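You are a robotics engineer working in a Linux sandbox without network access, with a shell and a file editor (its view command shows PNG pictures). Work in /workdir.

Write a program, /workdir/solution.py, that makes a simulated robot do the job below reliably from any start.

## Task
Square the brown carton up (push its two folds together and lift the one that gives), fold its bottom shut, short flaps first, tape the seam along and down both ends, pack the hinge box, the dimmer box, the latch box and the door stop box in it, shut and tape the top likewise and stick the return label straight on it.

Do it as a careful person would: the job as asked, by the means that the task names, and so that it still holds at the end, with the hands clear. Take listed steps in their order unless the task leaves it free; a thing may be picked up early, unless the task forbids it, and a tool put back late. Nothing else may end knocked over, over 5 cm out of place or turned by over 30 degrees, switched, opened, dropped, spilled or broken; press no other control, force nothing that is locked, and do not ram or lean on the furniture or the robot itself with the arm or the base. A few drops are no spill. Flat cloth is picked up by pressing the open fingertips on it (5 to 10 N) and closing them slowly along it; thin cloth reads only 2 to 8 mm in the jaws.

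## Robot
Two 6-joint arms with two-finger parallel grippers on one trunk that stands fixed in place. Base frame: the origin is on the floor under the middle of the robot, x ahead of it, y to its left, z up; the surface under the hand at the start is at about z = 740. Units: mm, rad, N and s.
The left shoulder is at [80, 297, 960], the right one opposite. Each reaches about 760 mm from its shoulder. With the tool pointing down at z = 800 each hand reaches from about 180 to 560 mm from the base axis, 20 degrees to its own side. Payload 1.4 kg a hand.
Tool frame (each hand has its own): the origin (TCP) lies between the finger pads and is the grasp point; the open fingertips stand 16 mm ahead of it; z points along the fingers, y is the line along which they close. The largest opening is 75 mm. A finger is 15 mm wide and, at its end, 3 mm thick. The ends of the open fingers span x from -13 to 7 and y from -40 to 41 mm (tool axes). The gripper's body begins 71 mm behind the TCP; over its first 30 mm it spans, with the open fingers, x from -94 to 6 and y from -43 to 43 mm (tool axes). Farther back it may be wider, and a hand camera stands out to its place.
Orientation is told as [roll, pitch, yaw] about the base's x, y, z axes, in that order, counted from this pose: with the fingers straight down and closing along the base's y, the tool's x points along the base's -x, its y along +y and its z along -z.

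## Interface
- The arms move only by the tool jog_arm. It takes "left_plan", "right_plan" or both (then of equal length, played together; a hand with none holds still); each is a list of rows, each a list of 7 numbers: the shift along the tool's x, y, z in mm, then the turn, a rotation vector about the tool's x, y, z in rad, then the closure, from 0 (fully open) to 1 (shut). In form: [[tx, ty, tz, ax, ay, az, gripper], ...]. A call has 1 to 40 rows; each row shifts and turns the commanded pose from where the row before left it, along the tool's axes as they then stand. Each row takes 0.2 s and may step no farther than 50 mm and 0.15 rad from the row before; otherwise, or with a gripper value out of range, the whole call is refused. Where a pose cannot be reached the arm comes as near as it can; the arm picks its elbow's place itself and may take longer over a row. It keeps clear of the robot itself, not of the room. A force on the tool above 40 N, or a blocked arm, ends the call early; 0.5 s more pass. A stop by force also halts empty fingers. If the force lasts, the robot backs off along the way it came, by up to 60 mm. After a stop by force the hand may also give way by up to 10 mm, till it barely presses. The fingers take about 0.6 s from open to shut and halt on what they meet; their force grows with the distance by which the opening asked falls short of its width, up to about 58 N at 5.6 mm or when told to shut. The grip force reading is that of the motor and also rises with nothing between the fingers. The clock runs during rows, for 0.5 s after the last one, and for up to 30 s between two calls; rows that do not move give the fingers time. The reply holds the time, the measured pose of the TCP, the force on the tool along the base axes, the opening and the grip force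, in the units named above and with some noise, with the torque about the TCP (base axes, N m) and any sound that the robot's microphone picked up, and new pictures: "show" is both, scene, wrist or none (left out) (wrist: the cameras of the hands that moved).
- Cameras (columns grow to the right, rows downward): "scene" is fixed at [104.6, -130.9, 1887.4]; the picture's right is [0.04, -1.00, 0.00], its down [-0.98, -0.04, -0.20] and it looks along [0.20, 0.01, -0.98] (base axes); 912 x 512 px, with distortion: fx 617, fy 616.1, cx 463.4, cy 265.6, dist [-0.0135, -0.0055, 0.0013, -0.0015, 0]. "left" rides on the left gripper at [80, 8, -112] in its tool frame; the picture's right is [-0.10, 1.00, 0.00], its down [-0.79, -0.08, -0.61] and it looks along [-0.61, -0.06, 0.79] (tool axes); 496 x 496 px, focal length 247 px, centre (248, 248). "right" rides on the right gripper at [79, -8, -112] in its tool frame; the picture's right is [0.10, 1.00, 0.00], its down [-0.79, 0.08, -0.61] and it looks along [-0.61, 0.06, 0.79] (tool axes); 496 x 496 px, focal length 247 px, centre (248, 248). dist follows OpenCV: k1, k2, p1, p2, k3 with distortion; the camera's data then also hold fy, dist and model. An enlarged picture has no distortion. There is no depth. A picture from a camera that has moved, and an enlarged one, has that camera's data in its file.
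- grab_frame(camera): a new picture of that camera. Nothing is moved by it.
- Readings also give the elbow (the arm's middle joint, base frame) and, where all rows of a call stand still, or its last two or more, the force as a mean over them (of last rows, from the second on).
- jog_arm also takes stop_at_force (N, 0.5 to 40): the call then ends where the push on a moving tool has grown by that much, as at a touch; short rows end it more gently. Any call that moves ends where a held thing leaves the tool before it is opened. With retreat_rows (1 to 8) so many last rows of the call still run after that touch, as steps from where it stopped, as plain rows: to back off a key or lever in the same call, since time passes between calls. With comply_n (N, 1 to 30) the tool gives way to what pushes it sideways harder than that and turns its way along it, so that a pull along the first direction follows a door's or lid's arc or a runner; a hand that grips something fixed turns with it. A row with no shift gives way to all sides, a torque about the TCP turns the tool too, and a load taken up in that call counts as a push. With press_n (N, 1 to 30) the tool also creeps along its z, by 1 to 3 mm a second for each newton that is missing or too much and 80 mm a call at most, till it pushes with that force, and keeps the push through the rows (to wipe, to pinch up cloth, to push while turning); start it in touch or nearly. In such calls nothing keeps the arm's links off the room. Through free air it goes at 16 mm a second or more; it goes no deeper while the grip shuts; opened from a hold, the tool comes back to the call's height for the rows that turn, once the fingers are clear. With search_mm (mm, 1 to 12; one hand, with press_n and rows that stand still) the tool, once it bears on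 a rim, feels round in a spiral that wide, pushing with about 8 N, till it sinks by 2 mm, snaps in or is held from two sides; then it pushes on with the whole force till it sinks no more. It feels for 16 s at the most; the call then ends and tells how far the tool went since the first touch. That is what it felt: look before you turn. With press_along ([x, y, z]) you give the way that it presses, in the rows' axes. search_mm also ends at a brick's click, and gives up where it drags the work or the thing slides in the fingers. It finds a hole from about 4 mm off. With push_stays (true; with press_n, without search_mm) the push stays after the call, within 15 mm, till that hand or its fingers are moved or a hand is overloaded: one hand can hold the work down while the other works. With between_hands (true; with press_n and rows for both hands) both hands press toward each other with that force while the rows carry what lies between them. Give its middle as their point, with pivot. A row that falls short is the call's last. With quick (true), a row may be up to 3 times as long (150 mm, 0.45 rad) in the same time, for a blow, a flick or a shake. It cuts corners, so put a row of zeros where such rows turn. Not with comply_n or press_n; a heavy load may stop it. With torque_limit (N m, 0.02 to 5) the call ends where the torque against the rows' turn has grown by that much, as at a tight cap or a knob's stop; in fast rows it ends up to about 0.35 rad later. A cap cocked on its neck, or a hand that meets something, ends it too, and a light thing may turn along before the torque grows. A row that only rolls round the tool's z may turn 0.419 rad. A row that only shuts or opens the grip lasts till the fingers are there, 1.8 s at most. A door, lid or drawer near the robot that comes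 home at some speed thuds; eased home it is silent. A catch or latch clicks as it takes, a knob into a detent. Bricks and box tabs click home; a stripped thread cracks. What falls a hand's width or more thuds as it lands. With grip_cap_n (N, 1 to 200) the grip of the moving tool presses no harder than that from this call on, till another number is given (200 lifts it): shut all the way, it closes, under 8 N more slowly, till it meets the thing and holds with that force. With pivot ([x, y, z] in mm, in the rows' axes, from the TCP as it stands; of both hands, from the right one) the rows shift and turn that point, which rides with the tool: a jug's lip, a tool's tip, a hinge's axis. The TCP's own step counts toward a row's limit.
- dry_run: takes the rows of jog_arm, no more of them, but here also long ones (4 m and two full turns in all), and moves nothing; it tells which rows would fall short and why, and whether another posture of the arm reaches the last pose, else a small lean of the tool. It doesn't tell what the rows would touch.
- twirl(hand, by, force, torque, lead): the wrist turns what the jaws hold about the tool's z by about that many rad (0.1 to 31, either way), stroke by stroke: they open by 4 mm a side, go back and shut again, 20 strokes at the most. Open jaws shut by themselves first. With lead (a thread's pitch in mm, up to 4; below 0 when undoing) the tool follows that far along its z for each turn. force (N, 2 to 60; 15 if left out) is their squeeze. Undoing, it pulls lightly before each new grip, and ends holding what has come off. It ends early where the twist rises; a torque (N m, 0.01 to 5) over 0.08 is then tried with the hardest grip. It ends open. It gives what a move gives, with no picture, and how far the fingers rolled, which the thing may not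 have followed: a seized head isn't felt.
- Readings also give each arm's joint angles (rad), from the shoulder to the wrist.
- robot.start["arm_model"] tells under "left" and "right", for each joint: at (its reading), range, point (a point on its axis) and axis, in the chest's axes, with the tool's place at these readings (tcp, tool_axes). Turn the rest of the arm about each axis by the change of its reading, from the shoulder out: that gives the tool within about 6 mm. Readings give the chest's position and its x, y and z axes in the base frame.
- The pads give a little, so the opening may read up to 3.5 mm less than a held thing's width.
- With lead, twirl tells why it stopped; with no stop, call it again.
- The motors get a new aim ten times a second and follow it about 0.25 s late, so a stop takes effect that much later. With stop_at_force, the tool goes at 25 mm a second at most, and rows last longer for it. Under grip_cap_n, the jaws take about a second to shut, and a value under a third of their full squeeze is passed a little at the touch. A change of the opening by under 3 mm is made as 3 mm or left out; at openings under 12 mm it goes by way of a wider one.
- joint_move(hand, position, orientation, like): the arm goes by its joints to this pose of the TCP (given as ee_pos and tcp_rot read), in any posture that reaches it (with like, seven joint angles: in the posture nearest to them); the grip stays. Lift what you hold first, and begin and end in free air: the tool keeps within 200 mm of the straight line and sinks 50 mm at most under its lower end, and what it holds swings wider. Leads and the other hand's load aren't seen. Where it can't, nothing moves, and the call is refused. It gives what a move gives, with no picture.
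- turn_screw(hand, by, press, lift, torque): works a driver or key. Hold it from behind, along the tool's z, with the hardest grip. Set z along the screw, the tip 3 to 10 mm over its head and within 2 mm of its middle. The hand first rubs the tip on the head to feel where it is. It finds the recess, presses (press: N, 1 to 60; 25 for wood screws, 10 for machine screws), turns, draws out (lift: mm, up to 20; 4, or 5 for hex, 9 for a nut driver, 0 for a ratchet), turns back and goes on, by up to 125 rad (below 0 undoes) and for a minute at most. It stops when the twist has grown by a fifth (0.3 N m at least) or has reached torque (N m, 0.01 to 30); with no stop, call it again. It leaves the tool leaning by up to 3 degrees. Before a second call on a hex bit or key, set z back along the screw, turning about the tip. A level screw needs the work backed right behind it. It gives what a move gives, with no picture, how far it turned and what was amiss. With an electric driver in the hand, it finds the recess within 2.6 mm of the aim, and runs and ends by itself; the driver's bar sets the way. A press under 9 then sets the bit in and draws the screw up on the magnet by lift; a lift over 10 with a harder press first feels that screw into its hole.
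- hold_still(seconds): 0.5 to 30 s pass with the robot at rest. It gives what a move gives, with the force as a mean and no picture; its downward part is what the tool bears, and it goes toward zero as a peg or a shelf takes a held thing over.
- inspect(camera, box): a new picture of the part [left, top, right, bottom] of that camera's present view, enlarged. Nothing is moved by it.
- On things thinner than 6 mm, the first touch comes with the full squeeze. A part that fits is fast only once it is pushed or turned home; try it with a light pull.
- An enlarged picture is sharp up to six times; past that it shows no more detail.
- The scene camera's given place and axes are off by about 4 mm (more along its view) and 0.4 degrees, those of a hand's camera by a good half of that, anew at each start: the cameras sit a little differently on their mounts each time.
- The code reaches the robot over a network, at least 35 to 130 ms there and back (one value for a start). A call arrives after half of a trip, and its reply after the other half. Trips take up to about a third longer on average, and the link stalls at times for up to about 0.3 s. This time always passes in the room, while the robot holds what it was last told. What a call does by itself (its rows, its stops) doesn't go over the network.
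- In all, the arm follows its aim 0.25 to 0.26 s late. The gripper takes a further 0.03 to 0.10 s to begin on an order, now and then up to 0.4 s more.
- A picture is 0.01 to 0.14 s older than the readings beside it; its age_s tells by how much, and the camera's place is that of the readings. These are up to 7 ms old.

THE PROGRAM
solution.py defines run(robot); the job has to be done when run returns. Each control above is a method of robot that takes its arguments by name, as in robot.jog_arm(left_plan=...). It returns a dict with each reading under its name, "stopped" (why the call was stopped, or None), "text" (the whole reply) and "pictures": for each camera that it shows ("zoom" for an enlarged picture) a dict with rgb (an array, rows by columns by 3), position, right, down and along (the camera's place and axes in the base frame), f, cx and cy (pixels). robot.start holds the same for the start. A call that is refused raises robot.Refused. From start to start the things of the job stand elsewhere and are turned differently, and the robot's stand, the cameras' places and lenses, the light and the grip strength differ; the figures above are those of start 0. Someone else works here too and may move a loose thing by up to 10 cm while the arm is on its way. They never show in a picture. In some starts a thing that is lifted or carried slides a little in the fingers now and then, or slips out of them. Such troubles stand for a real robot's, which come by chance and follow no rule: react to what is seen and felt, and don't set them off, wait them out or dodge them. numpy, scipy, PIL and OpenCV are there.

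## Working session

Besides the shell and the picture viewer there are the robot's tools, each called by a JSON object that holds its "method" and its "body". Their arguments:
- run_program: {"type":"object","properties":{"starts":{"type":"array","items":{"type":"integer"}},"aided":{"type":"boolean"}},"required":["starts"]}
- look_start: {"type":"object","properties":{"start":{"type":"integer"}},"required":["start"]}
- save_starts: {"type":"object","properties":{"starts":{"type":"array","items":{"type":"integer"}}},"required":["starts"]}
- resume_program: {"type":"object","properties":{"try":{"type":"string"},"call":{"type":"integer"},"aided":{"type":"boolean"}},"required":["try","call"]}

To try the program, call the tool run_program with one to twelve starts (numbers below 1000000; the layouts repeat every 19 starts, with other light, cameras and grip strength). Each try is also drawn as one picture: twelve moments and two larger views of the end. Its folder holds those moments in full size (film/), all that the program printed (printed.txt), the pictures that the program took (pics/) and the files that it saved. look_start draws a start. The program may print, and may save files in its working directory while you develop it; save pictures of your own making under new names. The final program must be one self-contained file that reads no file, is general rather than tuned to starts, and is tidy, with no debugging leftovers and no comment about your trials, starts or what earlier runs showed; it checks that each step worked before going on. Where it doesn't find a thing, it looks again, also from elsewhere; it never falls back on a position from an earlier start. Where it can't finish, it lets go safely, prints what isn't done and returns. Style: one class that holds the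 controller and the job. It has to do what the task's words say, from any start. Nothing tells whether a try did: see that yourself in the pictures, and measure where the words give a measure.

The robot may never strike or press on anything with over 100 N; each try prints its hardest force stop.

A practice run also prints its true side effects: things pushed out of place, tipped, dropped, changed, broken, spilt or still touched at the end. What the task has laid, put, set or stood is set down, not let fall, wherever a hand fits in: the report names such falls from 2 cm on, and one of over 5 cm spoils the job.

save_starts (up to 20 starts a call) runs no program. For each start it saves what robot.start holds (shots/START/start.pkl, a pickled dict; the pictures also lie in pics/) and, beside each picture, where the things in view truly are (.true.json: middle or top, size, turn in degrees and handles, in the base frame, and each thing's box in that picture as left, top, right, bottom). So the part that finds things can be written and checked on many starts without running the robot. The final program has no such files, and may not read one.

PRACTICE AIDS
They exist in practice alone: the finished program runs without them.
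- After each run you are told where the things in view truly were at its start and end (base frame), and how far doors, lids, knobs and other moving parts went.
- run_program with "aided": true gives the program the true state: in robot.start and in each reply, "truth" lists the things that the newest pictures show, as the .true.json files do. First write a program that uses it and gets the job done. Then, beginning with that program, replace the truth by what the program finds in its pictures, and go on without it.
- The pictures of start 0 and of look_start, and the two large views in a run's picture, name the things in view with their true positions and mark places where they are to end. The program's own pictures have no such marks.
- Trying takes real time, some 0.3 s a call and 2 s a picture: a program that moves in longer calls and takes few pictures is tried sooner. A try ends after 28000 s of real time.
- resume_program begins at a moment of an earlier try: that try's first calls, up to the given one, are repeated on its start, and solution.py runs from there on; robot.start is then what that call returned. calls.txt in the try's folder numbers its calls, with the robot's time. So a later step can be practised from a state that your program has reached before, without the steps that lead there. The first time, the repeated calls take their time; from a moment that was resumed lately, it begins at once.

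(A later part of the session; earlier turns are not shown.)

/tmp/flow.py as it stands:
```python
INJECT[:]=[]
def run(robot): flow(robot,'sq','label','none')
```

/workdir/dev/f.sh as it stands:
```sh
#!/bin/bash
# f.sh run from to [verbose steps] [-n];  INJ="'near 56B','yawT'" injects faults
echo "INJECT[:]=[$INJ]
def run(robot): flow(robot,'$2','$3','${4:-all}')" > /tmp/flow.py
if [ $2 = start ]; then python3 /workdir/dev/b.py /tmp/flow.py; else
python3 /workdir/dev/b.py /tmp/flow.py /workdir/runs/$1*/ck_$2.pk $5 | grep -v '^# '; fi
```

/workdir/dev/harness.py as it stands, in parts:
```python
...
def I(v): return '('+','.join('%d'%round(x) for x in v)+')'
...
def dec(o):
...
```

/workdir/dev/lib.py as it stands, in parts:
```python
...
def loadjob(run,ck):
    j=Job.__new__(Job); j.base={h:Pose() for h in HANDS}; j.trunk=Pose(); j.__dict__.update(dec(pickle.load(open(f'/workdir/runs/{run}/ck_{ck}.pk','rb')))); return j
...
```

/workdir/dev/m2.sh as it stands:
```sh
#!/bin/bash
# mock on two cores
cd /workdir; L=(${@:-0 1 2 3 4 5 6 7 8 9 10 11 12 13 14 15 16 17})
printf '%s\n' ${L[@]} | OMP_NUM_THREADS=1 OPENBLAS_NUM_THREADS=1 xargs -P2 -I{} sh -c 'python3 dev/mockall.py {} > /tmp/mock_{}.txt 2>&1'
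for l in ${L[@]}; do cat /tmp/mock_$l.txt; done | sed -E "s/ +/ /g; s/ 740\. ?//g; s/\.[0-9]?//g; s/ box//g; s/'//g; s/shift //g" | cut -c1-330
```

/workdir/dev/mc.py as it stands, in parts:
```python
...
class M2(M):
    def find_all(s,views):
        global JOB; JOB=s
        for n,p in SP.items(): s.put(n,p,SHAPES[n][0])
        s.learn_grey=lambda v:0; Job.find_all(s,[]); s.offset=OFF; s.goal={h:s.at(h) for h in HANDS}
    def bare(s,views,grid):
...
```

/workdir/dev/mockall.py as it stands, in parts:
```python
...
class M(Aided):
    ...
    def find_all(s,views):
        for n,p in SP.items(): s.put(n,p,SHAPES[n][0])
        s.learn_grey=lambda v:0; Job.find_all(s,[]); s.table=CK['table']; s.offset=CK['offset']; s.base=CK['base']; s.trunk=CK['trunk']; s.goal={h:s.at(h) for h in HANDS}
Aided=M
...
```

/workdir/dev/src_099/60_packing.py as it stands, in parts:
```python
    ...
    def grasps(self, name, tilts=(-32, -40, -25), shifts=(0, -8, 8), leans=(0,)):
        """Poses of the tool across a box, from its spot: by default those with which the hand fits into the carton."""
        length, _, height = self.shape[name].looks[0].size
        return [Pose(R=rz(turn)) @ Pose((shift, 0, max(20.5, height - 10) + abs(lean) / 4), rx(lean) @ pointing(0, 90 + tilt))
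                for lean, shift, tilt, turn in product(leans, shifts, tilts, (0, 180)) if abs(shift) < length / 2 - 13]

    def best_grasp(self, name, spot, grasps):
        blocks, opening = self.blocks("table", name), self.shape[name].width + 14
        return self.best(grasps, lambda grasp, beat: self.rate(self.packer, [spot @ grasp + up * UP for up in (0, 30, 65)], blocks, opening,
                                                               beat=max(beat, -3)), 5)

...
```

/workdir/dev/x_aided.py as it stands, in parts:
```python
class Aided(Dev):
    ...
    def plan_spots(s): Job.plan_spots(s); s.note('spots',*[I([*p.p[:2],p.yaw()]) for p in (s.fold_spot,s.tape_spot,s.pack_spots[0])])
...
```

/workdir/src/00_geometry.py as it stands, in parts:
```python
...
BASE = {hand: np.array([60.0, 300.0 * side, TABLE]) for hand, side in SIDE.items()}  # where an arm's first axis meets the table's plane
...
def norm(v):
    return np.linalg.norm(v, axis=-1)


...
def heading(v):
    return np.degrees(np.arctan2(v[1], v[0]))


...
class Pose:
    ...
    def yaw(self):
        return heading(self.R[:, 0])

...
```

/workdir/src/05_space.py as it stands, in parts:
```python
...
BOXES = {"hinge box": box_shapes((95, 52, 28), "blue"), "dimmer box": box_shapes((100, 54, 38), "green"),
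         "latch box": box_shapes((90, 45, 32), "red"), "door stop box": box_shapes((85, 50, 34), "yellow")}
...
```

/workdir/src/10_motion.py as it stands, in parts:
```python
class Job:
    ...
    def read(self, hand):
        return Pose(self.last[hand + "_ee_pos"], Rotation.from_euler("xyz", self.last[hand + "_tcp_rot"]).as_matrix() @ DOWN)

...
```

```bash
cd /workdir && cat src/25_handling.py src/50_taping.py
```

```text
    # ---- taking things and setting them down

    def carry(self, hand, name, hold):
        """Note what the hand holds, and its pose from the thing's spot."""
        shape = self.shape[name]
        self.hold[hand], self.carried[hand], self.things[name] = hold, name, []
        self.load[hand], self.held[hand] = (shape.weight, hold.inv()(shape.middle)), placed(hold.inv(), shape.balls)

    def unload(self, hand, spot=None):
        name = self.carried[hand]
        self.put(name, spot or self.spots[name])
        self.carried[hand] = self.load[hand] = self.held[hand] = None

    def gripping(self, hand):
        return self.width(hand) > 6 and self.last[hand + "_grasp_force"] > 4

    def still_holds(self, hand):
        size = self.shape[self.carried[hand]].looks[0].size
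        return self.gripping(hand) and size[1] - 6.5 < self.width(hand) < abs(self.hold[hand].R[1:, 1]) @ size[1:] + 6.5

    def take(self, hand, name, grasp):
        """Grip a thing and lift it. Returns False if it no longer lies where it was seen."""
        shape = self.shape[name]
        goal, opening = self.spots[name] @ grasp, max(55, shape.width + 16)
        up = self.way_up(hand, goal, opening, self.blocks())[0]
        self.travel(hand, goal + up, opening)
        if self.find(name) > 12:
            return False
        self.travel(hand, goal + up, opening)
        goal = self.spots[name] @ grasp
        goal += self.settle(within=1.5, **{hand: goal + 0.55 * up})[hand]
        self.go(hand, goal, speed=50, rest=1)
        self.jaws(hand, 0, rest=6, grip_cap_n=shape.squeeze)
        hold = self.spots[name].inv() @ self.at(hand)
        self.carry(hand, name, hold + grasp.R[:, 1] * ((grasp.p - hold.p) @ grasp.R[:, 1]))
        self.note("gripped", name)
        self.need(self.still_holds(hand), "the %s was missed" % name)
        up = self.way_up(hand, self.spots[name] @ self.hold[hand], None, self.blocks("table"))[0]
        self.need(self.go(hand, goal + up, speed=60, rest=2) and self.still_holds(hand), "the %s slipped out" % name)
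        return True

    def set_down(self, hand, spot=None):
        """Set the held thing down on a spot or else in the carton, and go back up."""
        def plan():
            if not spot:
                return self.way_in()
            up = self.way_up(hand, spot @ self.hold[hand], None, self.blocks("table"))[0]
            return [spot + up + 5 * UP, spot + up * 12 / up[2], spot]

        name = self.carried[hand]
        self.travel(hand, plan()[0] @ self.hold[hand], speed=170)
        self.find_held(hand)
        places = plan()
        poses = [place @ self.hold[hand] for place in places]
        trim = self.settle(within=2, **{hand: poses[0]})[hand]
        for pose in poses[1:-1]:
            self.need(self.go(hand, pose + trim, speed=80, rest=1), "the %s slipped out" % name)
            self.note("down", self.at(hand).p - pose.p)
            self.on_track(hand, within=16)
            trim += np.clip(0.7 * (pose.p - self.at(hand).p), -4, 4)
        self.go(hand, poses[-1] + trim, speed=40)
        self.load[hand] = None
        self.go(hand, poses[-1] + trim * (1, 1, 0) - 3 * UP, rest=2)
        self.note("put", self.at(hand).p - poses[-1].p)
        self.need(spot or self.at(hand).p[2] < poses[-1].p[2] + 10, "the %s landed on something" % name)
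        self.release(hand, places[-1])
        self.go(hand, poses[-1] + self.way_up(hand, poses[-1], None, self.blocks("table"))[0] if spot else poses[-2::-1], speed=90)

    def release(self, hand, spot=None):
        opening = max(45, self.shape[self.carried[hand]].width + 7)
        self.unload(hand, spot)
        self.jaws(hand, opening, grip_cap_n=200)

    def put_back(self, hand):
        """Lower the held thing onto the spot that it came from. It may hang askew, so the hand feels when it bears."""
        pose = self.spots[self.carried[hand]] @ self.hold[hand]
        self.travel(hand, self.raised(hand, 104, pose), speed=170)
        for up in range(92, -5, -12):
            if not self.go(hand, pose + up * UP, speed=60) or self.miss(hand)[2] > 12:
                break
        self.release(hand)
        self.go(hand, self.raised(hand, 70), speed=90)

    def slide(self, name, start, end, force, **points):
        """Slide a flat thing along the table under fingertips that press on it, each on one of some points of its top."""
        ways = {}
        for hand in points:
            def way(point, dip, roll):
                tips = [start(point) + 30 * UP] + [start.toward(end, t)(point) for t in np.linspace(0, 1, 13)]
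                return [tip_at(tip, pointing(heading(tip - BASE[hand]), dip, roll)) for tip in tips]

            ways[hand] = way(*self.choose(hand, way, product(points[hand], (65, 52, 78, 42, 33, 25, 92, 108), (0, 45, -45, 90, -90)), self.blocks(name), 0,
                                          touching=30, enough=14, what="the " + name))
        self.travel_both(**{h: (way[0], 0) for h, way in ways.items()})
        self.need((self.find_carton() if name == "carton" else self.find(name)) < 14, "the %s was moved" % name)
        self.travel_both(**{h: (way[0], 0) for h, way in ways.items()})
        self.move(**{h: way[1] for h, way in ways.items()}, speed=50)
        for k in (1, *range(1, 14), 13):
            poses = {h: way[k] + np.clip(self.at(h)(0, 0, 16) - way[k](0, 0, 16), -12, 6) * UP for h, way in ways.items()}
            self.firm(**{h: pose.pushing(-force * UP, pose(0, 0, 16)) for h, pose in poses.items()}, cap=0.75 * force, free=dict.fromkeys(ways, UP))
            self.note("slide", k)
        self.ease()
        self.move(**{h: [way[-1], self.raised(h, 45, way[-1])] for h, way in ways.items()}, speed=60)
        self.put(name, end)

    def back_off(self, *hands):
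        """Stop pushing and draw the hands up. What they still carry is put back, and what they have lost is looked for."""
        names = [self.carried[h] for h in hands if self.carried[h]]
        for hand in hands:
            if self.carried[hand] and not self.gripping(hand):
                self.unload(hand)
        self.ease(*hands)
        self.point.update({h: vec(0, 0, 16) for h in hands})
        self.move(**{h: self.at(h) for h in hands}, rest=3,
                  grip={h: min(self.grip[h], 0.6) for h in hands if not self.carried[h] and self.width(h) > 1})
        for hand in hands:
            tip = self.aim(hand)(0, 0, 16)
            rise = max(60, TABLE + 225 - tip[2]) if self.in_carton(tip) else 60
            self.go(hand, [self.raised(hand, rise * t) for t in (1 / 3, 2 / 3, 1)], speed=80)
        for hand in hands:
            if self.carried[hand]:
                self.put_back(hand)
        for name in names:
            self.find(name)

    def repeat(self, step, done, what, hands=HANDS, tries=5):
        """Take a step till its result is there. After a mishap the hands back off first."""
        mishap = False
        for attempt in range(tries + 1):
            try:
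                if mishap:
                    self.back_off(*hands)
                mishap = False
                if done():
                    return
                if attempt < tries:
                    step()
            except Failed as trouble:
                print("While %s, %s." % (what, trouble))
                mishap = True
        raise Failed("%s did not succeed" % what)

    # ---- the tape gun

    def gun_room(self, grasp, *spots, beat=-999.0):
        """How much room the right hand has to grip the gun on these spots. A leaning grasp counts for less."""
        return min(self.way_up("right", spot @ grasp, 55, self.blocks("gun") + self.shape["gun"].blocks(spot), beat)[1]
                   for spot in spots) - 12 * abs(grasp.R[2, 1])

    def gun_grasp(self, *spots, enough=-1):
        return self.best((Gun.LYING @ grasp for grasp in Gun.GRASPS), lambda grasp, beat: self.gun_room(grasp, *spots, beat=max(beat, -16)), enough)

    def handy_spot(self, spot, enough):
        """The spot, or else the nearest to it, on which the hand has enough room to grip the gun."""
        def rating(end, beat):
            room = min(self.on_table(end.p) - 50, 4 * distance(placed(end, self.shape["gun"].balls), self.blocks("table", "trunk", "gun")))
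            return room if room <= max(beat, enough - 5) else min(room, self.gun_grasp(end, self.rest, enough=enough)[1])

        shifts = [rz(bearing) @ spot.R[:, 0] * far for far in (0, 18, 36, 60, 100, 160) for bearing in range(0, 360, 30 if far else 360)]
        return self.best((spot + shift for shift in shifts), rating, enough)[0]

    def move_gun(self, spot):
        """Carry the gun to a spot. Where the hand can't grip it, a fingertip on its hub slides it out first."""
        def step():
            if not self.carried["right"]:
                grasp, room = self.gun_grasp(self.spots["gun"], spot)
                self.note("grasp", min(range(49), key=lambda k: (Gun.LYING @ Gun.GRASPS[k]).off(grasp, 99)), room)
                if room < -12 and self.gun_grasp(self.spots["gun"], self.rest)[1] < -12:
                    self.slide("gun", self.spots["gun"], self.handy_spot(self.spots["gun"], 0), 12, right=[(0, 0, 54)])
                    return self.find("gun")
                if not self.take("right", "gun", grasp):
                    return
            self.set_down("right", spot)
            self.find("gun")

        self.repeat(step, lambda: self.spots["gun"].off(spot, 120) < 28 and not self.carried["right"], "moving the tape gun", ["right"])

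    def gun_rest(self):
        """A place where the gun lies turned so that the hand can grip it both ways round."""
        blocks = self.blocks("table", "gun") + self.lane

        def rating(spot, beat):
            place = spot @ Gun.LYING
            worst = min(self.on_table(spot.p) - 30, self.on_table(place.p), *[distance(placed(place + up * UP, Gun.BALLS), blocks) - 6 for up in (0, 45)])
            way = [spot @ grasp + up * UP for grasp in (Gun.BACKHAND, Gun.FOREHAND) for up in (0, 75)] if worst > beat else []
            return min(worst, self.rate("right", way, blocks, 55, beat=beat))

        places = [spot_at(x, y, yaw) for x, y, yaw in
                  sorted(product(range(220, 640, 20), range(-620, -150, 20), range(-110, 131, 10)), key=lambda o: np.hypot(o[0] - 350, o[1] + 300))]
        place, room = self.best(places, rating, 14)
        self.note("rest", place.p, place.yaw(), room)
        self.need(room > 0, "there is no room to turn the tape gun")
        return place

    def plan_stroke(self, carton, hold, blocks):
        """The gun's tilt down the last wall, the left hand's pose that steadies the carton meanwhile, and their rating."""
        hold = Gun.LYING.inv() @ hold
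        kept, self.held["right"] = self.held["right"], placed(hold.inv(), Gun.BALLS)
        found = []
        for tilt in (52, 46, 60, 70):
            way = [carton @ Pose((0, y, z), Gun.upright(t)) @ hold for y, z, t in ((-150, 10, 5), (-135, 70, 5), (142, 70, tilt), (142, 12, tilt))]
            other = np.vstack([self.balls("right", pose, 20) for pose in way[2:]])
            poses = (tip_at(carton(66, y, Carton.HALF[2] + 3), pointing(bearing, dip, roll))
                     for dip, roll, y, bearing in product((48, 36, 26), (0, -45, -90), (20, 70, -30), (-85, -100, -70)))
            steady, rating = self.best(poses, lambda p, beat: self.rate("left", [p], blocks, 0, other, beat=beat), 15)
            found.append((tilt, steady, min(rating, self.rate("right", way, blocks, 20))))
            if found[-1][2] >= 15:
                break
        self.held["right"] = kept
        return max(found, key=lambda plan: plan[2])

    def find_seam(self):
        """Measure the shut carton, and set it true by the dark line between its flaps."""
        views = self.views_of(self.carton.pose.p, 260)
        self.find_carton(views)
        lines = vec([[(x, y, self.carton.height + Carton.HALF[2]) for y in range(-110, 111, 4)] for x in (-5, 0, 5)])

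        def turned(x, turn):
            return self.carton.spot @ Pose((x + 94 * sin(turn), 0, 0), rz(turn))

        def darkness(change, _):
            pixels, seen = views[0].sees(turned(*change)(lines))
            shade = np.log(views[0].sample(pixels, views[0].rgb).mean(2) + 8.0)
            return np.mean(seen.all(0) * np.clip(shade[::2].min(0) - shade[1], 0, 0.5))

        (x, turn), dark = self.best(product(range(-14, 15), np.arange(-7, 7.5, 0.5)), darkness, 1)
        self.note("seam", x, turn, 100 * dark)
        if dark > 0.06:
            self.put_carton(self.carton.moved(turned(x / 3, turn)))

    def gun_on(self, carton, y, z, tilt):
        """The right hand's pose that holds the gun upright with its roller on the seam's plane."""
        return carton @ Pose((0, y, z), Gun.upright(tilt)) @ Gun.LYING.inv() @ self.hold["right"]

    def fetch_gun(self):
        """Lift the gun clear of the things round it and bring it, upright, to the carton's right end."""
        if self.gun_room(Gun.BACKHAND, self.spots["gun"]) < -3:
            self.move_gun(self.rest)
        if self.take("right", "gun", Gun.BACKHAND):
            self.find_seam()
            self.need(self.go("right", self.raised("right", 90)), "the gun slipped out")
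            self.travel("right", self.gun_on(self.carton.pose, -156, 20, 5))
            self.find_held("right")

    def tape(self):
        """Draw the gun up the right end, along the seam and down the left end, while the left hand holds the carton."""
        carton = self.carton.pose
        holder = [self.resting("left"), 18.0]
        last_tilt, steady, _ = self.plan_stroke(carton, self.hold["right"], self.blocks("carton"))
        wall, top = Carton.HALF[1] + Gun.ROLLER - 4, Carton.HALF[2] + Gun.ROLLER

        def roll(y, z, tilt, ahead=0.0, up=0.0, free=None):
            force, self.point["right"] = carton.R @ vec(0, ahead, up), self.hold["right"].inv()(Gun.LYING.p)
            hold = holder[0].pushing(-holder[1] * UP - force * (0.5, 0.5, 0), holder[0](0, 0, 16))
            self.need(self.firm(right=self.gun_on(carton, y, z, tilt).pushing(force, carton(0, y, z)), left=hold, cap=6,
                                free={"left": UP, **({"right": carton.R[:, free]} if free else {})}), "the tape gun was stopped")
            reached = carton.inv()(self.at("right")(self.point["right"]))
            self.note("roll", y, z, reached)
            self.need(norm(reached - (0, max(y, reached[1]), z)) < 34, "the tape gun was held back")
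            return reached

        def along_wall(end, tilt, first, *heights):
            """If no tape is heard to run, the roller is off the seam's line, and it is tried a little to either side."""
            nonlocal carton
            for turn in (0, 4, -8):
                carton = carton @ Pose((-end * 94 * sin(turn), 0, 0), rz(turn))
                steps, heard = [(gap, first, force) for gap, force in ((9, 0), (5, 0), (1, 2), (0, 5), (0, 6.5))], ""
                for gap, z, force in steps + [(0, z, 6) for z in heights]:
                    roll(end * (wall + gap), z, tilt, -end * force, -0.8 * end * (z != first), force and 1)
                    heard += self.last["text"]
                if re.search(r"heard:.*\brip", heard):
                    return
                self.note("silent", turn)
                roll(end * (wall + 9), heights[-1], tilt)
            raise Failed("the tape did not stick")

        roll(-wall - 18, 6, 5)
        along_wall(-1, 5, 6, 15, 24, 33, 39)
        for z, force in ((42, 5), (43, 1.5), (54, 0.5), (66, 0)):
            roll(-wall, z, 5, force, 1, force and 1)
        any(roll(3 - wall, top + 6, 5, 0, 1)[2] > top + 2 for _ in range(4))
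        roll(13 - wall, top + 5, 10)
        for n in range(8):  # the roller may stick at the edge and then jump ahead
            passed = roll(-113, top + 2, 15, 0.4 * n)[1]
            if passed > -117:
                break
        for y, force in ((-113, 3), (-112, 7), (-98, 7), (-80, 7), (-60, 7), (-40, 7), (-20, 7), (0, 7)):
            passed = roll(np.clip(passed - 15, y, 0), top, 15, 0.1 * force, -force, 2)[1]
        self.ease("left")
        self.go("left", [holder[0], holder[0] + 35 * UP], speed=60)
        self.travel("left", steady + 30 * UP, 0)
        self.go("left", [steady, steady.pushing(-16 * UP, steady(0, 0, 16))], speed=60)
        holder[:] = self.resting("left"), 16.0
        for y in (0, 20, 40, 60, 80, 97, 108, 113):
            roll(y, top, np.interp(y, (0, 97), (20, last_tilt)), 0.7, -7, 2)
        roll(114, top + 2, last_tilt)
        roll(wall + 5, top + 3, last_tilt)
        for gap in (12, 18, 24, 30):  # till roller and blade come clear of the edge
            roll(wall + gap, top - 8, last_tilt)
            if roll(wall + gap, 37, last_tilt)[2] < 41:
                break
        along_wall(1, last_tilt, 38, 31, 23, 15, 8)
        roll(wall + 6, 8, 30, -3, 0, 1)  # the blade comes onto the tape
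        roll(wall + 20, 25, 40)
        self.ease()
        self.move(left=[steady, steady + 35 * UP], right=self.gun_on(carton, wall + 20, 90, 40), speed=80)
        self.point["right"] = vec(0, 0, 16)

    def taped(self):
        """Whether the flaps lie shut, with tape all along the seam and down both ends."""
        if self.see_carton().upper.min() < 85:
            return False
        carton, (_, wall, top) = self.carton.pose, Carton.HALF
        strips = [(UP, [(0, y, top) for y in range(-110, 111, 20)])] + [
            (carton.R[:, 1] * end, [(0, end * wall, z) for z in (42, 34, 26, 20)]) for end in (1, -1)]
        for hand, (facing, strip) in zip(HANDS, strips[1:]):
            self.watch(hand, carton(strip[0]), facing=facing)
        views, bare = self.screened(self.views_of(carton.p, 200)), 0
        for facing, strip in strips:
            points, contrasts = carton(vec(strip)[:, None] + np.outer((-48, 48, -8, 8), (1, 0, 0))), [np.full(len(strip), np.nan)]
            for view, error in product(views, (-5, 0, 5)):
                shades = np.log(view.sample(view.project(points + error * facing), cv2.blur(view.rgb, (3, 3))) + 8.0)
                shades[~view.sees(points)[1] | (unit(view.pose.p - points) @ facing < 0.35)] = np.nan
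                contrasts.append(np.fmax(*np.fmin.reduce(norm(shades[:, 2:, None] - shades[:, None, :2]), 2).T))
            self.note("tint", np.fmax.reduce(contrasts) * 100)
            bare += np.sum(np.fmax.reduce(contrasts) < 0.1)
        return bare < 2

    def seal(self):
        """Shut the upper flaps and tape them."""
        try:
            self.press_shut()
            self.repeat(self.fetch_gun, lambda: self.carried["right"], "fetching the tape gun", ["right"])
            self.tape()
        except Failed:
            self.carton, self.guesses = self.carton.sprung(), [self.carton] * int(self.carton.upper.min() > 85)
            raise
        self.guesses = [self.carton.sprung()]
        self.move_gun(self.rest)
```

```bash
cd /workdir && grep -n "OFF\|radians" dev/synth.py | cut -c1-250; sed -i "s/s.offset=OFF;/r=np.random.default_rng(int(L)); s.set_errors(np.r_[np.radians([.1,.5,.4,2.5,1.6,3])*np.clip(r.normal(size=(2,6)),-2,2),np.zeros((5,6))]);/" dev/mc.py && dev/m2.sh $(seq 0 18) | grep -E '!!|rror|While|==' | cut -c1-150; dev/f.sh 0 start label none
```

```text
8:        return A,np.float32(A['leaflet'](vec([(-530,-680,0),(-530,570,0),(120,570,0),(120,-680,0)]))[:,:2]),{h:(seed>4000)*g.normal(0,1,6)*np.radians([1,.5,.5,1.8,1.8,2]) for h in HANDS}
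31:    return A,np.float32(table),{h:g.normal(0,1,6)*np.radians([1,.5,.5,1.8,1.8,2]) for h in HANDS}
== 0 966 s, cpu 14 [spots (425,5,22) (455,-20,57) (405,85,18), door stop [417 430] 20 5, latch [469 328] -176 5, hinge [511 429] 96 0, dimmer [305 453
!! grasp 4 6
== 1 868 s, cpu 13 [spots (425,5,22) (455,-20,57) (405,85,18), rest [ 340 -300] 40 14, latch [425 404] -164 15, label 20 32 [-50 50 0] [15 5 15 ]]
== 2 876 s, cpu 22 [spots (435,5,22) (455,80,63) (425,85,18), rest [ 400 -260] 60 15, label 20 32 [-50 50 0] [15 5 15 ]]
== 3 703 s, cpu 141 [spots (425,5,22) (455,-20,57) (415,85,18), rest [ 360 -300] 50 15, door stop [425 404] 16 15, door stop [425 404] 16 15, door sto
!! left the door stop [, 52, -45] -20 (0s)
While packing, no free way for the left arm
!! ~~~~^^^^^^^^^^^^^^^^^^^^^^ | File "<string>", line 7, in flow | File "<string>", line 2369, in pack | File "<string>", line 1407, in repeat |Failed
== 4 894 s, cpu 15 [spots (445,5,22) (470,20,57) (425,85,18), rest [ 440 -300] 60 15, latch [425 404] 16 14, label 20 32 [-50 50 0] [15 5 15 ]]
== 5 929 s, cpu 14 [spots (425,5,22) (440,0,51) (415,85,18), rest [ 360 -280] 50 14, dimmer [417 430] -160 7, door stop [417 430] -160 9, latch [417 4
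== 6 894 s, cpu 14 [spots (425,5,22) (455,-20,57) (405,85,18), door stop [422 492] -152 7, rest [ 340 -300] 50 15, label 20 32 [-50 50 0] [15 5 15 ]]
== 7 878 s, cpu 15 [spots (425,5,22) (455,-20,57) (405,85,18), rest [ 340 -300] 40 14, door stop [425 404] 16 15, label 26 32 [-50 50 0] [15 5 15 ]]
== 8 855 s, cpu 13 [spots (425,5,22) (455,-20,57) (405,85,18), rest [ 340 -300] 50 15, label 20 32 [-50 50 0] [ 6 5 15 ]]
!! grasp 4 6
== 9 868 s, cpu 15 [spots (425,5,22) (455,0,57) (405,85,18), rest [ 400 -280] 60 13, door stop [425 404] -164 15, label 20 32 [-50 50 0] [15 5 15 ]]
== 10 853 s, cpu 13 [spots (425,5,22) (455,-20,57) (405,85,18), rest [ 340 -300] 50 15, label 20 32 [-50 50 0] [13 5 15 ]]
== 11 879 s, cpu 12 [spots (425,5,22) (455,-20,57) (405,85,18), latch [483 421] 16 7, rest [ 340 -300] 50 15, label 40 32 [-50 50 0] [ 9 5 15 ]]
== 12 899 s, cpu 14 [spots (425,5,22) (455,-20,57) (405,85,18), latch [445 440] -160 7, rest [ 340 -300] 40 15, door stop [425 404] -164 6, label 20 3
== 13 901 s, cpu 13 [spots (425,5,22) (455,-20,57) (405,85,18), latch [425 404] 16 13, dimmer [498 330] -136 5, rest [ 360 -300] 50 15, door stop [425
== 14 846 s, cpu 13 [spots (425,5,22) (455,-20,57) (405,85,18), rest [ 320 -260] 50 15, label 26 32 [-50 50 0] [ 5 5 15 ]]
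== 15 886 s, cpu 14 [spots (475,5,22) (485,-20,57) (475,85,18), rest [ 420 -300] -50 14, door stop [425 404] -164 15, label 20 32 [-50 50 0] [15 5 15 
 !! room right -3 call 254
== 16 851 s, cpu 14 [spots (425,5,22) (455,-20,57) (405,85,18), rest [ 480 -300] 80 15, label 56 32 [-50 50 0] [ 8 5 15 ]]
== 17 897 s, cpu 14 [spots (425,5,22) (455,-20,57) (405,85,18), rest [ 340 -300] 50 15, door stop [425 404] -164 15, label 20 32 [-50 50 0] [15 5 15 ]
== 18 370 s, cpu 48 [spots (425,5,22) (410,-60,63) (385,-100,-18), dimmer [ 202 -652] -68 7, hinge [ 141 -762] -80 6, latch [ 41 -829] -132 6, door st
!! left the carton [, 33, 0] -18 (0s)
 !! room left -181 call 59
!! there is no room at the cartons folds
!! grasp 11 -21
!! grasp 7 -3
!! left taking a short flap [52] -56 (0s)
While shutting and taping, no free way for the left arm
!! ~~~~^^^^^^^^^^^^^^^^^^^^^^ | File "<string>", line 7, in flow | File "<string>", line 2354, in close | File "<string>", line 1407, in repeat |Faile
```

```bash
cd /workdir && sed -i "s/s.trunk=CK\['trunk'\];/s.trunk=CK['trunk']; s.things.update(CK['things']);/" dev/mockall.py && dev/m2.sh 18 3 | cut -c1-300; cat src/60_packing.py; grep -v "^#[0-9]* \(roll\|search\|carton\|slide\)" /tmp/mock/3/notes.txt | tail -20 | cut -c1-150
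```

```text
== 18 1079 s, cpu 37 [spots (425,-45,22) (455,-20,57) (405,-85,-18), dimmer [ 202 -652] -68 7, hinge [ 106 -737] -84 10, latch [ 188 -814] -116 6, door stop [ 41 -829] -52 5, rest [ 340 -300] 40 15, label 40 32 [-50 50 0] [ 6 5 15 ]]
!! grasp 21 -18
!! grasp 7 -3
 !! room left -0 call 179
 !! room left -1 call 180
 !! room left -1 call 181
 !! room left -0 call 182
!! grasp 11 -7
== 3 703 s, cpu 131 [spots (425,5,22) (455,-20,57) (415,85,18), rest [ 360 -300] 50 15, door stop [425 404] 16 15, door stop [425 404] 16 15, door stop [425 404] 16 15, door stop [425 404] 16 15, door stop [425 404] 16 15, door stop [425 404] 16 15, door stop [425 404] 16 15, door stop [425 404] 16 
!! left the door stop [, 52, -45] -20 (0s)
While packing, no free way for the left arm
!! ~~~~^^^^^^^^^^^^^^^^^^^^^^ | File "<string>", line 7, in flow | File "<string>", line 2369, in pack | File "<string>", line 1407, in repeat |Failed: packing did not succeed |

    # ---- the boxes

    def grasps(self, name, tilts=(-32, -40, -25), shifts=(0, -8, 8), leans=(0,)):
        """Poses of the tool across a box, from its spot: by default those with which the hand fits into the carton."""
        length, _, height = self.shape[name].looks[0].size
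        return [Pose(R=rz(turn)) @ Pose((shift, 0, max(20.5, height - 10) + abs(lean) / 4), rx(lean) @ pointing(0, 90 + tilt))
                for lean, shift, tilt, turn in product(leans, shifts, tilts, (0, 180)) if abs(shift) < length / 2 - 13]

    def best_grasp(self, name, spot, grasps):
        blocks, opening = self.blocks("table", name), self.shape[name].width + 14
        return self.best(grasps, lambda grasp, beat: self.rate(self.packer, [spot @ grasp + up * UP for up in (0, 30, 65)], blocks, opening,
                                                               beat=max(beat, -3)), 5)

    def draw_near(self, name):
        """Slide a box that is out of reach toward the shoulder, with a fingertip on its top."""
        start = self.spots[name]
        self.slide(name, start, start + 110 * unit(BASE[self.packer] - start.p), 6, **{self.packer: [self.shape[name].looks[0].size * UP]})
        self.find(name)

    def shift_box(self, name):
        """Move a box out of the carton's way, to a place from where it can be packed."""
        grasp, room = self.best_grasp(name, self.spots[name],
                                      self.grasps(name, (-15, -30, 0, -42, 15, -52, 30), (0, 12, -12, 21, -21, 28, -28), (0, 14, -14)))
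        if room < 1:
            return self.draw_near(name)
        balls, blocks, packing = self.shape[name].balls, self.blocks("table", name) + self.zone, self.grasps(name, shifts=(0,))

        def rating(place, beat):
            worst = min((distance(placed(place, balls), blocks) - 20) / 3, self.on_table(place.p) - 30)
            for grasps in ([grasp], packing):
                if worst > max(beat, 0):
                    worst = min(worst, self.best_grasp(name, place, grasps)[1])
            return worst

        turn = heading(grasp.R[:, 1]) - 90
        azimuths = SIDE[self.packer] * vec(sorted(range(-20, 93, 4), key=lambda azimuth: abs(azimuth - 15)))
        places = [Pose(BASE[self.packer] + rz(azimuth) @ vec(radius, 0, 0), rz(azimuth - turn + skew)) for skew, radius, azimuth in
                  product((0, 40, -40, 80, -80), (380, 350, 410, 320, 440, 290, 470, 500, 530), azimuths)]
        place, room = self.best(places, rating, 5)
        self.note("shift", name, place.p, place.yaw(), room)
        self.need(room > 0, "there is no free place for the %s" % name)
        if self.take(self.packer, name, grasp):
            self.set_down(self.packer, place)
            self.find(name)

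    def in_carton(self, point):
        carton = self.carton
        return bool(carton and carton.height == Carton.ON_BOTTOM and (abs(carton.pose.inv()(point)) < Carton.HALF)[:2].all())

    def far_end(self):
        """The end of the carton away from the left shoulder: only there has the hand room to set a box down."""
        return -np.sign(self.carton.spot.inv()(BASE[self.packer])[1])

    def way_in(self):
        """The way of the held box down between the flaps, to a corner at the far end."""
        name, carton, end, hold = self.carried[self.packer], self.carton, self.far_end(), self.hold[self.packer]
        length, width, _ = self.shape[name].looks[0].size
        blocks = carton.blocks()[:8] + self.blocks("table", "carton")

        def way(pitch, inner, gap, lean, side):
            R = ry(-side * lean) @ rx(end * pitch) @ rz(90 + 90 * end - heading(hold.R[:, 1]))
            place = Pose((side * (width / 2 + gap), end * (length / 2 + inner), 2 * Carton.BOARD + (width * sin(lean) + length * abs(sin(pitch))) / 2), R)
            return [carton.spot @ (place + (-side * inward, 0, up)) for inward, up in ((20, 200), (14, 130), (2, 50), (0, 14), (0, 0))]

        def rating(option, beat):
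            places = way(*option)[::-1]
            room = distance(placed(places[0], self.shape[name].balls), blocks) - 7
            return room if room <= beat else min(room, self.rate(self.packer, [p @ hold for p in places], blocks, width + 3, beat=beat))

        option, room = self.best(product((0, 7, -7, 14, -14), (8, 13, 4), (12, 17, 7, 2), (6, 11, 0), (1, -1)), rating, 5)
        self.note("way", name, option, room)
        self.need(room > -7, "there is no room for the %s in the carton" % name)
        return way(*option)

    def loose(self):
        """The boxes that are not packed, the nearest first."""
        return sorted((name for name in BOXES if not self.in_carton(self.spots[name].p)), key=lambda name: norm(self.spots[name].p - BASE[self.packer]))

    def packed(self):
        return [name for name in BOXES if name not in self.loose()]

    def put_carton(self, carton):
        """Note where the carton is, with the boxes in it."""
        for name in self.packed():
            self.put(name, carton.spot @ self.carton.spot.inv() @ self.spots[name])
        self.carton = carton

    def look_in(self):
        """See from above how the boxes lie in the carton."""
        def over(dip):
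            return [self.carton.spot @ tip_at((-10, 0, 220), pointing(90 * self.far_end(), dip))]

        self.travel(self.packer, *over(*self.choose(self.packer, over, product((85, 78, 70, 60)), self.blocks(), 75, enough=3, what="a look")), 75)
        views = self.views_of(self.carton.pose.p, 260)
        self.find_carton(views)
        for name in self.packed():
            if not self.search(name, views, self.spots[name].p, 0, 0.36):
                with suppress(Failed):  # a box that is seen nowhere else lies hidden behind a wall
                    self.find(name)

    def turn_carton(self, spot):
        self.take_ends(spot, [self.packer])
        self.let_go(self.packer)
        self.look_in()

    def pack_next(self):
        """Take the next step of packing: two boxes go in at one end, then the carton is turned for the other two."""
        self.find_carton()
        if sum(self.carton.spot.inv()(self.spots[name].p)[1] * self.far_end() > 0 for name in self.packed()) > 1:
            return self.turn_carton(self.pack_spots[int(self.far_end() != SIDE[self.packer])])
        for name in self.loose():
            grasp, room = self.best_grasp(name, self.spots[name], self.grasps(name))
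            if room > 0:
                if self.take(self.packer, name, grasp):
                    self.set_down(self.packer)
                    self.look_in()
                return
        self.shift_box(self.loose()[0])
#381 shift door stop box [425.3 404.7 740. ] 16.0 15.0 |l e(0,0,0) P(0,0,0) w30 |r e(0,0,0) P(0,0,0) w75
#385 gripped door stop box |l e(0,0,0) P(0,0,0) w3 |r e(0,0,0) P(0,0,0) w75
#388 shift door stop box [425.3 404.7 740. ] 16.0 15.0 |l e(0,0,0) P(0,0,0) w30 |r e(0,0,0) P(0,0,0) w75
#392 gripped door stop box |l e(0,0,0) P(0,0,0) w3 |r e(0,0,0) P(0,0,0) w75
#395 shift door stop box [425.3 404.7 740. ] 16.0 15.0 |l e(0,0,0) P(0,0,0) w30 |r e(0,0,0) P(0,0,0) w75
#399 gripped door stop box |l e(0,0,0) P(0,0,0) w3 |r e(0,0,0) P(0,0,0) w75
#402 shift door stop box [425.3 404.7 740. ] 16.0 15.0 |l e(0,0,0) P(0,0,0) w30 |r e(0,0,0) P(0,0,0) w75
#406 gripped door stop box |l e(0,0,0) P(0,0,0) w3 |r e(0,0,0) P(0,0,0) w75
#409 shift door stop box [425.3 404.7 740. ] 16.0 15.0 |l e(0,0,0) P(0,0,0) w30 |r e(0,0,0) P(0,0,0) w75
#413 gripped door stop box |l e(0,0,0) P(0,0,0) w3 |r e(0,0,0) P(0,0,0) w75
#416 shift door stop box [425.3 404.7 740. ] 16.0 15.0 |l e(0,0,0) P(0,0,0) w30 |r e(0,0,0) P(0,0,0) w75
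#420 gripped door stop box |l e(0,0,0) P(0,0,0) w3 |r e(0,0,0) P(0,0,0) w75
#423 shift door stop box [425.3 404.7 740. ] 16.0 15.0 |l e(0,0,0) P(0,0,0) w30 |r e(0,0,0) P(0,0,0) w75
#427 gripped door stop box |l e(0,0,0) P(0,0,0) w3 |r e(0,0,0) P(0,0,0) w75
#430 shift door stop box [425.3 404.7 740. ] 16.0 15.0 |l e(0,0,0) P(0,0,0) w30 |r e(0,0,0) P(0,0,0) w75
#434 gripped door stop box |l e(0,0,0) P(0,0,0) w3 |r e(0,0,0) P(0,0,0) w75
#437 shift door stop box [425.3 404.7 740. ] 16.0 15.0 |l e(0,0,0) P(0,0,0) w30 |r e(0,0,0) P(0,0,0) w75
#441 gripped door stop box |l e(0,0,0) P(0,0,0) w3 |r e(0,0,0) P(0,0,0) w75
#444 shift door stop box [425.3 404.7 740. ] 16.0 15.0 |l e(0,0,0) P(0,0,0) w30 |r e(0,0,0) P(0,0,0) w75
#448 gripped door stop box |l e(0,0,0) P(0,0,0) w3 |r e(0,0,0) P(0,0,0) w75
```

```bash
cd /workdir && grep -h "door stop" /tmp/mock/3/notes.txt | head -5 | cut -c1-120; grep -h "door stop" runs/090_start41/notes.txt | cut -c1-120; cat > /tmp/b.py <<'E'
exec(open('/workdir/dev/lib.py').read())
j=loadjob('090_start41','found'); j.__dict__.update(dec(pickle.load(open('/workdir/dev/found/3.pk','rb')))); j.note=lambda *a:0; j.plan_spots()
for n,s in j.spots.items(): print(n,I(s.p),round(s.yaw()),round(norm(s.p-BASE['left'])),round(heading(s.p-BASE['left'])))
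n='door stop box'
G=j.grasps(n,(-15,-30,0,-42,15,-52,30),(0,12,-12,21,-21,28,-28),(0,14,-14))
print(j.best_grasp(n,j.spots[n],G)[1])
for b in BOXES:
    if b!=n: j.things[b]=[]
print(j.best_grasp(n,j.spots[n],G)[1])
E
python3 /tmp/b.py; grep -n "left the door\|While" /tmp/mock/3/out.txt | head -3; cat dev/x_aided.py | cut -c1-220
```

```text
#346 shift door stop box [425.3 404.7 740. ] 16.0 15.0 |l e(0,0,0) P(0,0,0) w3 |r e(0,0,0) P(0,0,0) w75
#350 gripped door stop box |l e(0,0,0) P(0,0,0) w3 |r e(0,0,0) P(0,0,0) w75
#353 shift door stop box [425.3 404.7 740. ] 16.0 15.0 |l e(0,0,0) P(0,0,0) w30 |r e(0,0,0) P(0,0,0) w75
#357 gripped door stop box |l e(0,0,0) P(0,0,0) w3 |r e(0,0,0) P(0,0,0) w75
#360 shift door stop box [425.3 404.7 740. ] 16.0 15.0 |l e(0,0,0) P(0,0,0) w30 |r e(0,0,0) P(0,0,0) w75
#23 search door stop box 760 [639.8 153.6 172.8] 53.5 |l e(3,0,1) P(0,0,0) w0 |r e(1,-1,0) P(0,0,0) w0
#501 search door stop box 0 [618.5 203.1 147.4] 20.1 |l e(0,2,-4) P(0,0,0) w66 |r e(2,0,3) P(0,0,0) w74
#504 search door stop box 160 [629.7 196.7 145.9] 52.6 |l e(0,2,-4) P(0,0,0) w66 |r e(2,0,3) P(0,0,0) w74
#510 search door stop box 0 [629.1 197.3 145.4] 73.9 |l e(2,3,1) P(0,0,0) w66 |r e(2,0,3) P(0,0,0) w74
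#516 way door stop box [-7  4 17 11 -1] 5.0 |l e(2,1,0) P(0,0,0) w49 |r e(2,0,3) P(0,0,0) w74
#520 way door stop box [ 0  8 12  6 -1] 5.0 |l e(2,2,-2) P(0,0,0) w49 |r e(2,0,3) P(0,0,0) w74
#533 search door stop box 0 [ 463.6  129.7 -168.9] 70.1 |l e(-1,1,1) P(0,0,0) w75 |r e(2,0,3) P(0,0,0) w74
#546 search door stop box 0 [352.5 117.1 -75.9] 75.6 |l e(2,1,1) P(0,0,0) w74 |r e(2,0,3) P(0,0,0) w74
leaflet (776,14,740) 0 771 -22
gun (499,-282,740) 2 729 -53
label (544,-426,740) 0 873 -56
hinge box (409,366,740) -17 355 11
dimmer box (600,301,740) -4 540 0
latch box (529,399,740) 93 479 12
door stop box (646,156,740) -7 603 -14
carton (445,99,740) 0 434 -28
6.137688519282847
6.137688519282847
78:!! left the door stop box ['.', 52, -45] -20 (0.1s)
79:While packing, no free way for the left arm.
80:While packing, no free way for the left arm.
class Aided(Dev):
    flipped=property(lambda s:s.carton.lower.min()>80)
    def look(s,*a):
        v=Dev.look(s,*a); s.seen={**getattr(s,'seen',{}),**{t['name'].replace('brown carton ',''):t for t in v.truth or []}}; return v
    def play(s,*a,**k): s.seen={}; return Dev.play(s,*a,**k)
    def true_carton(s,T):
        c=s.carton; K={'left':0,'right':1,'back':3 if s.flipped else 2,'front':2 if s.flipped else 3}; T=dict(T); up,lo=c.upper.copy(),c.lower.copy(); sq=c.square
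        if 'brown carton' in T: T['front wall']=T['brown carton']
        for n,t in T.items():
            w=n.split()
            if n in('left wall','right wall','back wall'): sq=t['now'] if (w[0]!='back')!=s.flipped else 180-t['now']
            if w[-1]=='flap': (up if (w[1]=='bottom')!=s.flipped else lo)[K[w[0]]]=t['now']
        def res(x):
            m=Carton(spot_at(*x),c.height,sq,up,lo); r=[(x[2]-c.spot.yaw())*.01]
            for n,t in T.items():
                w=n.split()
                if w[-1]=='wall': r+=list(m.wall(K[w[0]])[0].p-t['centre'])
                if w[-1]=='flap': r+=list(m.flap(K[w[0]],1 if (w[1]=='bottom')!=s.flipped else -1)(0,0,42.5)-t['centre'])
            return r
        o=least_squares(res,[*c.spot.p[:2],c.spot.yaw()]); return Carton(spot_at(*o.x),c.height,sq,up,lo),np.abs(o.fun).max()
    def find_carton(s,*a,**k):
        if MOCK: return 0
        s.check('c%03d'%s.robot.n,True)
        try: return Job.find_carton(s,*a,**k)
        finally:
            e=s.carton; o=' carton #%d %s sq%d sc%d'%(s.robot.n,I([*e.spot.p[:2],e.spot.yaw()]),e.square,s.noted[-1])
            if s.seen:
                c,bad=s.true_carton(s.seen); d=c.spot.inv()@e.spot; o+=' err%s %s %s%s'%(I([*d.p[:2],d.yaw(),e.square-c.square]),I(c.upper),I(c.lower),' BAD%d'%bad if bad>5 else '')
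                if bad>5 or c.spot.off(e.spot,100)>26: print(o)
            open('notes.txt','a').write('#%d'%s.robot.n+o+'\n')
    def find(s,n):
        if MOCK: return 0
        d=Job.find(s,n)
        if d>8: P(' ',n,'moved',d,'#%d'%s.robot.n)
        return d
    def search(s,n,views,*a):
        if MOCK: return True
        r=Job.search(s,n,views,*a); T={t['name'].replace('brown carton ',''):t for v in views for t in v.truth or []}; sc=s.noted[-1]; t=None
        if n=='gun' and 'red tape gun' in T: t=gun_frame(T)@Gun.LYING.inv()
        if n in BOXES and n in T: t=Pose(T[n]['centre'],rz(T[n]['yaw']))
        e=r and t and np.r_[(s.spots[n].p-t.p)[:2],wrap(s.spots[n].yaw()-t.yaw(),180)]
        if (not r and len(a)!=2) or (r and t and abs(e).max()>28): print('  search #%d'%s.robot.n,n,r,'sc%d'%sc,I(e) if r and t else '')
        return r
    def taped(s): return Job.taped(s) if not MOCK else (Job.taped(s),s.carton.upper.min()>85)[1]
    def labelled(s):
        s.nlab=getattr(s,'nlab',0)+1; return Job.labelled(s) if not MOCK else s.nlab>1
    def span(s): return Job.span(s) if not MOCK else -10*s.robot.n
    def find_all(s,views): Job.find_all(s,views); s.check('found',True)
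    def plan_spots(s): Job.plan_spots(s); s.note('spots',*[I([*p.p[:2],p.yaw()]) for p in (s.fold_spot,s.tape_spot,s.pack_spots[0])])
    def still_holds(s,h): return s.carried[h] if MOCK else Job.still_holds(s,h)
    def find_held(s,h):
        if MOCK: return
        s.check('g%03d'%s.robot.n,True)
        try: Job.find_held(s,h)
        finally:
            if s.noted[0]=='held' and (abs(s.noted[1]).max()>9 or s.noted[2]<40): P('  held #%d'%s.robot.n,s.carried[h],*s.noted[1:])
    def find_seam(s):
        if not MOCK: Job.find_seam(s)
        if s.inject('yaw'): s.put_carton(s.carton.moved(s.carton.spot@Pose((94*sin(-6),0,0),rz(-6))))
    def inject(s,key):
        key=key+('T' if s.carton and s.carton.height==Carton.ON_BOTTOM else 'B')
        if key in INJECT: INJECT.remove(key); print('  INJECT',key,s.robot.n); return True
    def note(s,*a):
        Dev.note(s,*a)
        if a[0]=='grasp' and (a[1] or a[2]<0): print('!! grasp',a[1],round(a[2]))
        if a[0]=='near' and a[1]>62 and s.inject('near'): raise Failed('injected')
        if a[0] in ('far','push','roll','turned','keel') and s.inject(' '.join(str(v) for v in a[:2])): raise Failed('injected')
INJECT=[]
```

```bash
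cd /workdir && grep -B6 -m1 "shift door" /tmp/mock/3/notes.txt | cut -c1-150; for r in runs/*_start3 runs/*_start22; do grep -H "shift door\|gripped door\|search door stop box 0" $r/notes.txt 2>/dev/null| head -3 | cut -c1-120; done
```

```text
#340 slide 9 |l e(-2,1,-13) P(4,-2,-6) w3 |r e(0,0,0) P(0,0,0) w75
#341 slide 10 |l e(-2,1,-12) P(4,-2,-6) w3 |r e(0,0,0) P(0,0,0) w75
#342 slide 11 |l e(-2,1,-11) P(4,-2,-6) w3 |r e(0,0,0) P(0,0,0) w75
#343 slide 12 |l e(-1,1,-10) P(4,-2,-6) w3 |r e(0,0,0) P(0,0,0) w75
#344 slide 13 |l e(-1,0,-10) P(4,-2,-6) w3 |r e(0,0,0) P(0,0,0) w75
#345 slide 13 |l e(-1,0,-10) P(4,-2,-6) w3 |r e(0,0,0) P(0,0,0) w75
#346 shift door stop box [425.3 404.7 740. ] 16.0 15.0 |l e(0,0,0) P(0,0,0) w3 |r e(0,0,0) P(0,0,0) w75
runs/071_start3/notes.txt:#657 search door stop box 0 [567.  206.4 -15.8] -21.1 |l e(-4,0,-5) P(0,0,0) w66 |r e(1,1,-3) 
runs/071_start3/notes.txt:#666 search door stop box 0 [633.8 177.6 -30.2] 29.8 |l e(-2,1,-1) P(0,0,0) w66 |r e(1,0,-3) P
runs/071_start3/notes.txt:#685 search door stop box 0 [634.2 180.1 150.7] 28.3 |l e(-4,0,-3) P(0,0,0) w66 |r e(-2,4,0) P
runs/081_start3/notes.txt:#545 search door stop box 0 [592.7 210.7 148.8] -6.2 |l e(-3,4,-4) P(0,0,0) w66 |r e(1,1,3) P(
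runs/081_start3/notes.txt:#554 search door stop box 0 [635.4 185.5 146.1] 70.7 |l e(2,4,5) P(0,0,0) w66 |r e(1,1,3) P(0,
runs/081_start3/notes.txt:#578 search door stop box 0 [ 450.3  139.  -168.2] 78.5 |l e(-1,4,1) P(0,0,0) w75 |r e(1,1,3) 
runs/083_start3/notes.txt:#486 search door stop box 0 [594.9 210.6 -30.6] 2.0 |l e(-1,3,-3) P(0,0,0) w66 |r e(2,-4,-2) P
runs/083_start3/notes.txt:#495 search door stop box 0 [629.3 190.7 -33.4] 76.2 |l e(1,1,4) P(0,0,0) w66 |r e(2,-4,-2) P(
runs/083_start3/notes.txt:#519 search door stop box 0 [447.3 134.9  13.7] 74.4 |l e(0,2,2) P(0,0,0) w75 |r e(2,-4,-2) P(
runs/087_start22/notes.txt:#525 search door stop box 0 [621.7 210.3 -31.7] 66.1 |l e(3,2,2) P(0,0,0) w66 |r e(0,1,-3) P(
runs/087_start22/notes.txt:#531 search door stop box 0 [622.  210.2 -32.4] 64.1 |l e(2,1,2) P(0,0,0) w66 |r e(0,1,-3) P(
runs/087_start22/notes.txt:#555 search door stop box 0 [464.5 138.8  11.1] 73.4 |l e(4,-1,2) P(0,0,0) w75 |r e(0,1,-3) P
```

```bash
cd /workdir && cat src/28_layout.py
```

```text
    # ---- where the work is done

    def on_table(self, point):
        return cv2.pointPolygonTest(self.table, (float(point[0]), float(point[1])), True)

    @staticmethod
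    def best(options, rating, enough):
        """The first option that is rated high enough, or else the best, with its rating."""
        found, top = None, -999.0
        for option in options:
            this = rating(option, top)
            if this > top:
                found, top = option, this
            if top >= enough:
                break
        return found, top

    @staticmethod
    def spots_round(x, y, yaw, xs, ys, yaws=(0,)):
        return [spot_at(x + dx, y + dy, yaw + turn) for dx, dy, turn in sorted(product(xs, ys, yaws), key=lambda d: norm(vec(d) * (1, 1, 3)))]

    def standing_room(self, spot, blocks):
        """How well the standing carton keeps clear of blocks, and stays on the table."""
        foot = Block(spot + 20 * UP, np.r_[2 * Carton.HALF[:2], 16])
        return min(distance(foot.balls(), blocks), 45 + min(self.on_table(corner) for corner in foot.corners()))

    def plan_spots(self):
        """Spots for folding the flaps, taping, turning over and packing, as the arms need them and the room allows; the hand
        that packs; the lane of the standing carton, and the whole zone that has to be free of boxes."""
        fixed = self.blocks("table", "trunk", "carton", "gun", *BOXES)

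        def standing(spot, _=None):
            return self.standing_room(spot, fixed)

        def folding(spot, _):
            return min(standing(spot), distance(vec([(*spot(130, 230, 330), 60)]), fixed))  # the left wrist at the far flap

        def taping(spot, beat):
            rating = self.standing_room(spot, fixed + self.things["gun"])
            for height in (Carton.ON_FLAPS, Carton.ON_BOTTOM):
                if rating > beat:
                    rating = min(rating, self.plan_stroke(spot + height * UP, Gun.BACKHAND, self.blocks("table", "carton", "gun", *BOXES))[-1])
            return rating

        def lying(spot):
            return Block(spot @ Pose((77, 0, 20)), (188, 247, 40))

        def turning(spot, _):
            return min(standing(spot), distance(vec([(*spot(0, 0, 20), 150)]), fixed), distance(lying(spot).balls(), fixed) + 15)

        self.tape_spot = self.best(self.spots_round(455, -20, 57, range(-45, 61, 15), range(-40, 121, 20), (-6, 0, 6, 12)), taping, 14)[0]
        self.fold_spot = self.best(self.spots_round(425, 5, 22, range(-40, 81, 10), (0, 15, -25, -50)), folding, 22)[0]
        self.turn_spot = self.best(self.spots_round(405, 85, 18, range(-40, 81, 10), (0, 15, -60)), turning, 22)[0]
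        self.packer = min(HANDS, key=lambda hand: max(norm(self.spots[name].p - BASE[hand]) for name in BOXES))
        pack = self.turn_spot if self.packer == "left" else self.best(self.spots_round(405, -85, -18, range(-40, 81, 10), (0, -15)), standing, 22)[0]
        self.pack_spots = pack, pack @ Pose(R=rz(-98 * SIDE[self.packer]))
        self.lane = [Block(spot + 95 * UP, np.r_[2 * Carton.HALF[:2], 190]) for t in np.linspace(0, 1, 5)
                     for spot in (self.tape_spot.toward(self.fold_spot, t), pack.toward(self.pack_spots[1], t))]
        begin, end = self.opening_spots()
        self.zone = self.lane + [lying(self.turn_spot), Block(end + 20 * UP, (250, 230, 40)), Block(spot_at(330, -330, 0) + 20 * UP, (330, 300, 40))] + [
            Carton.flat(self.carton.spot.toward(begin, t)) for t in np.linspace(0, 1, 4)]
```

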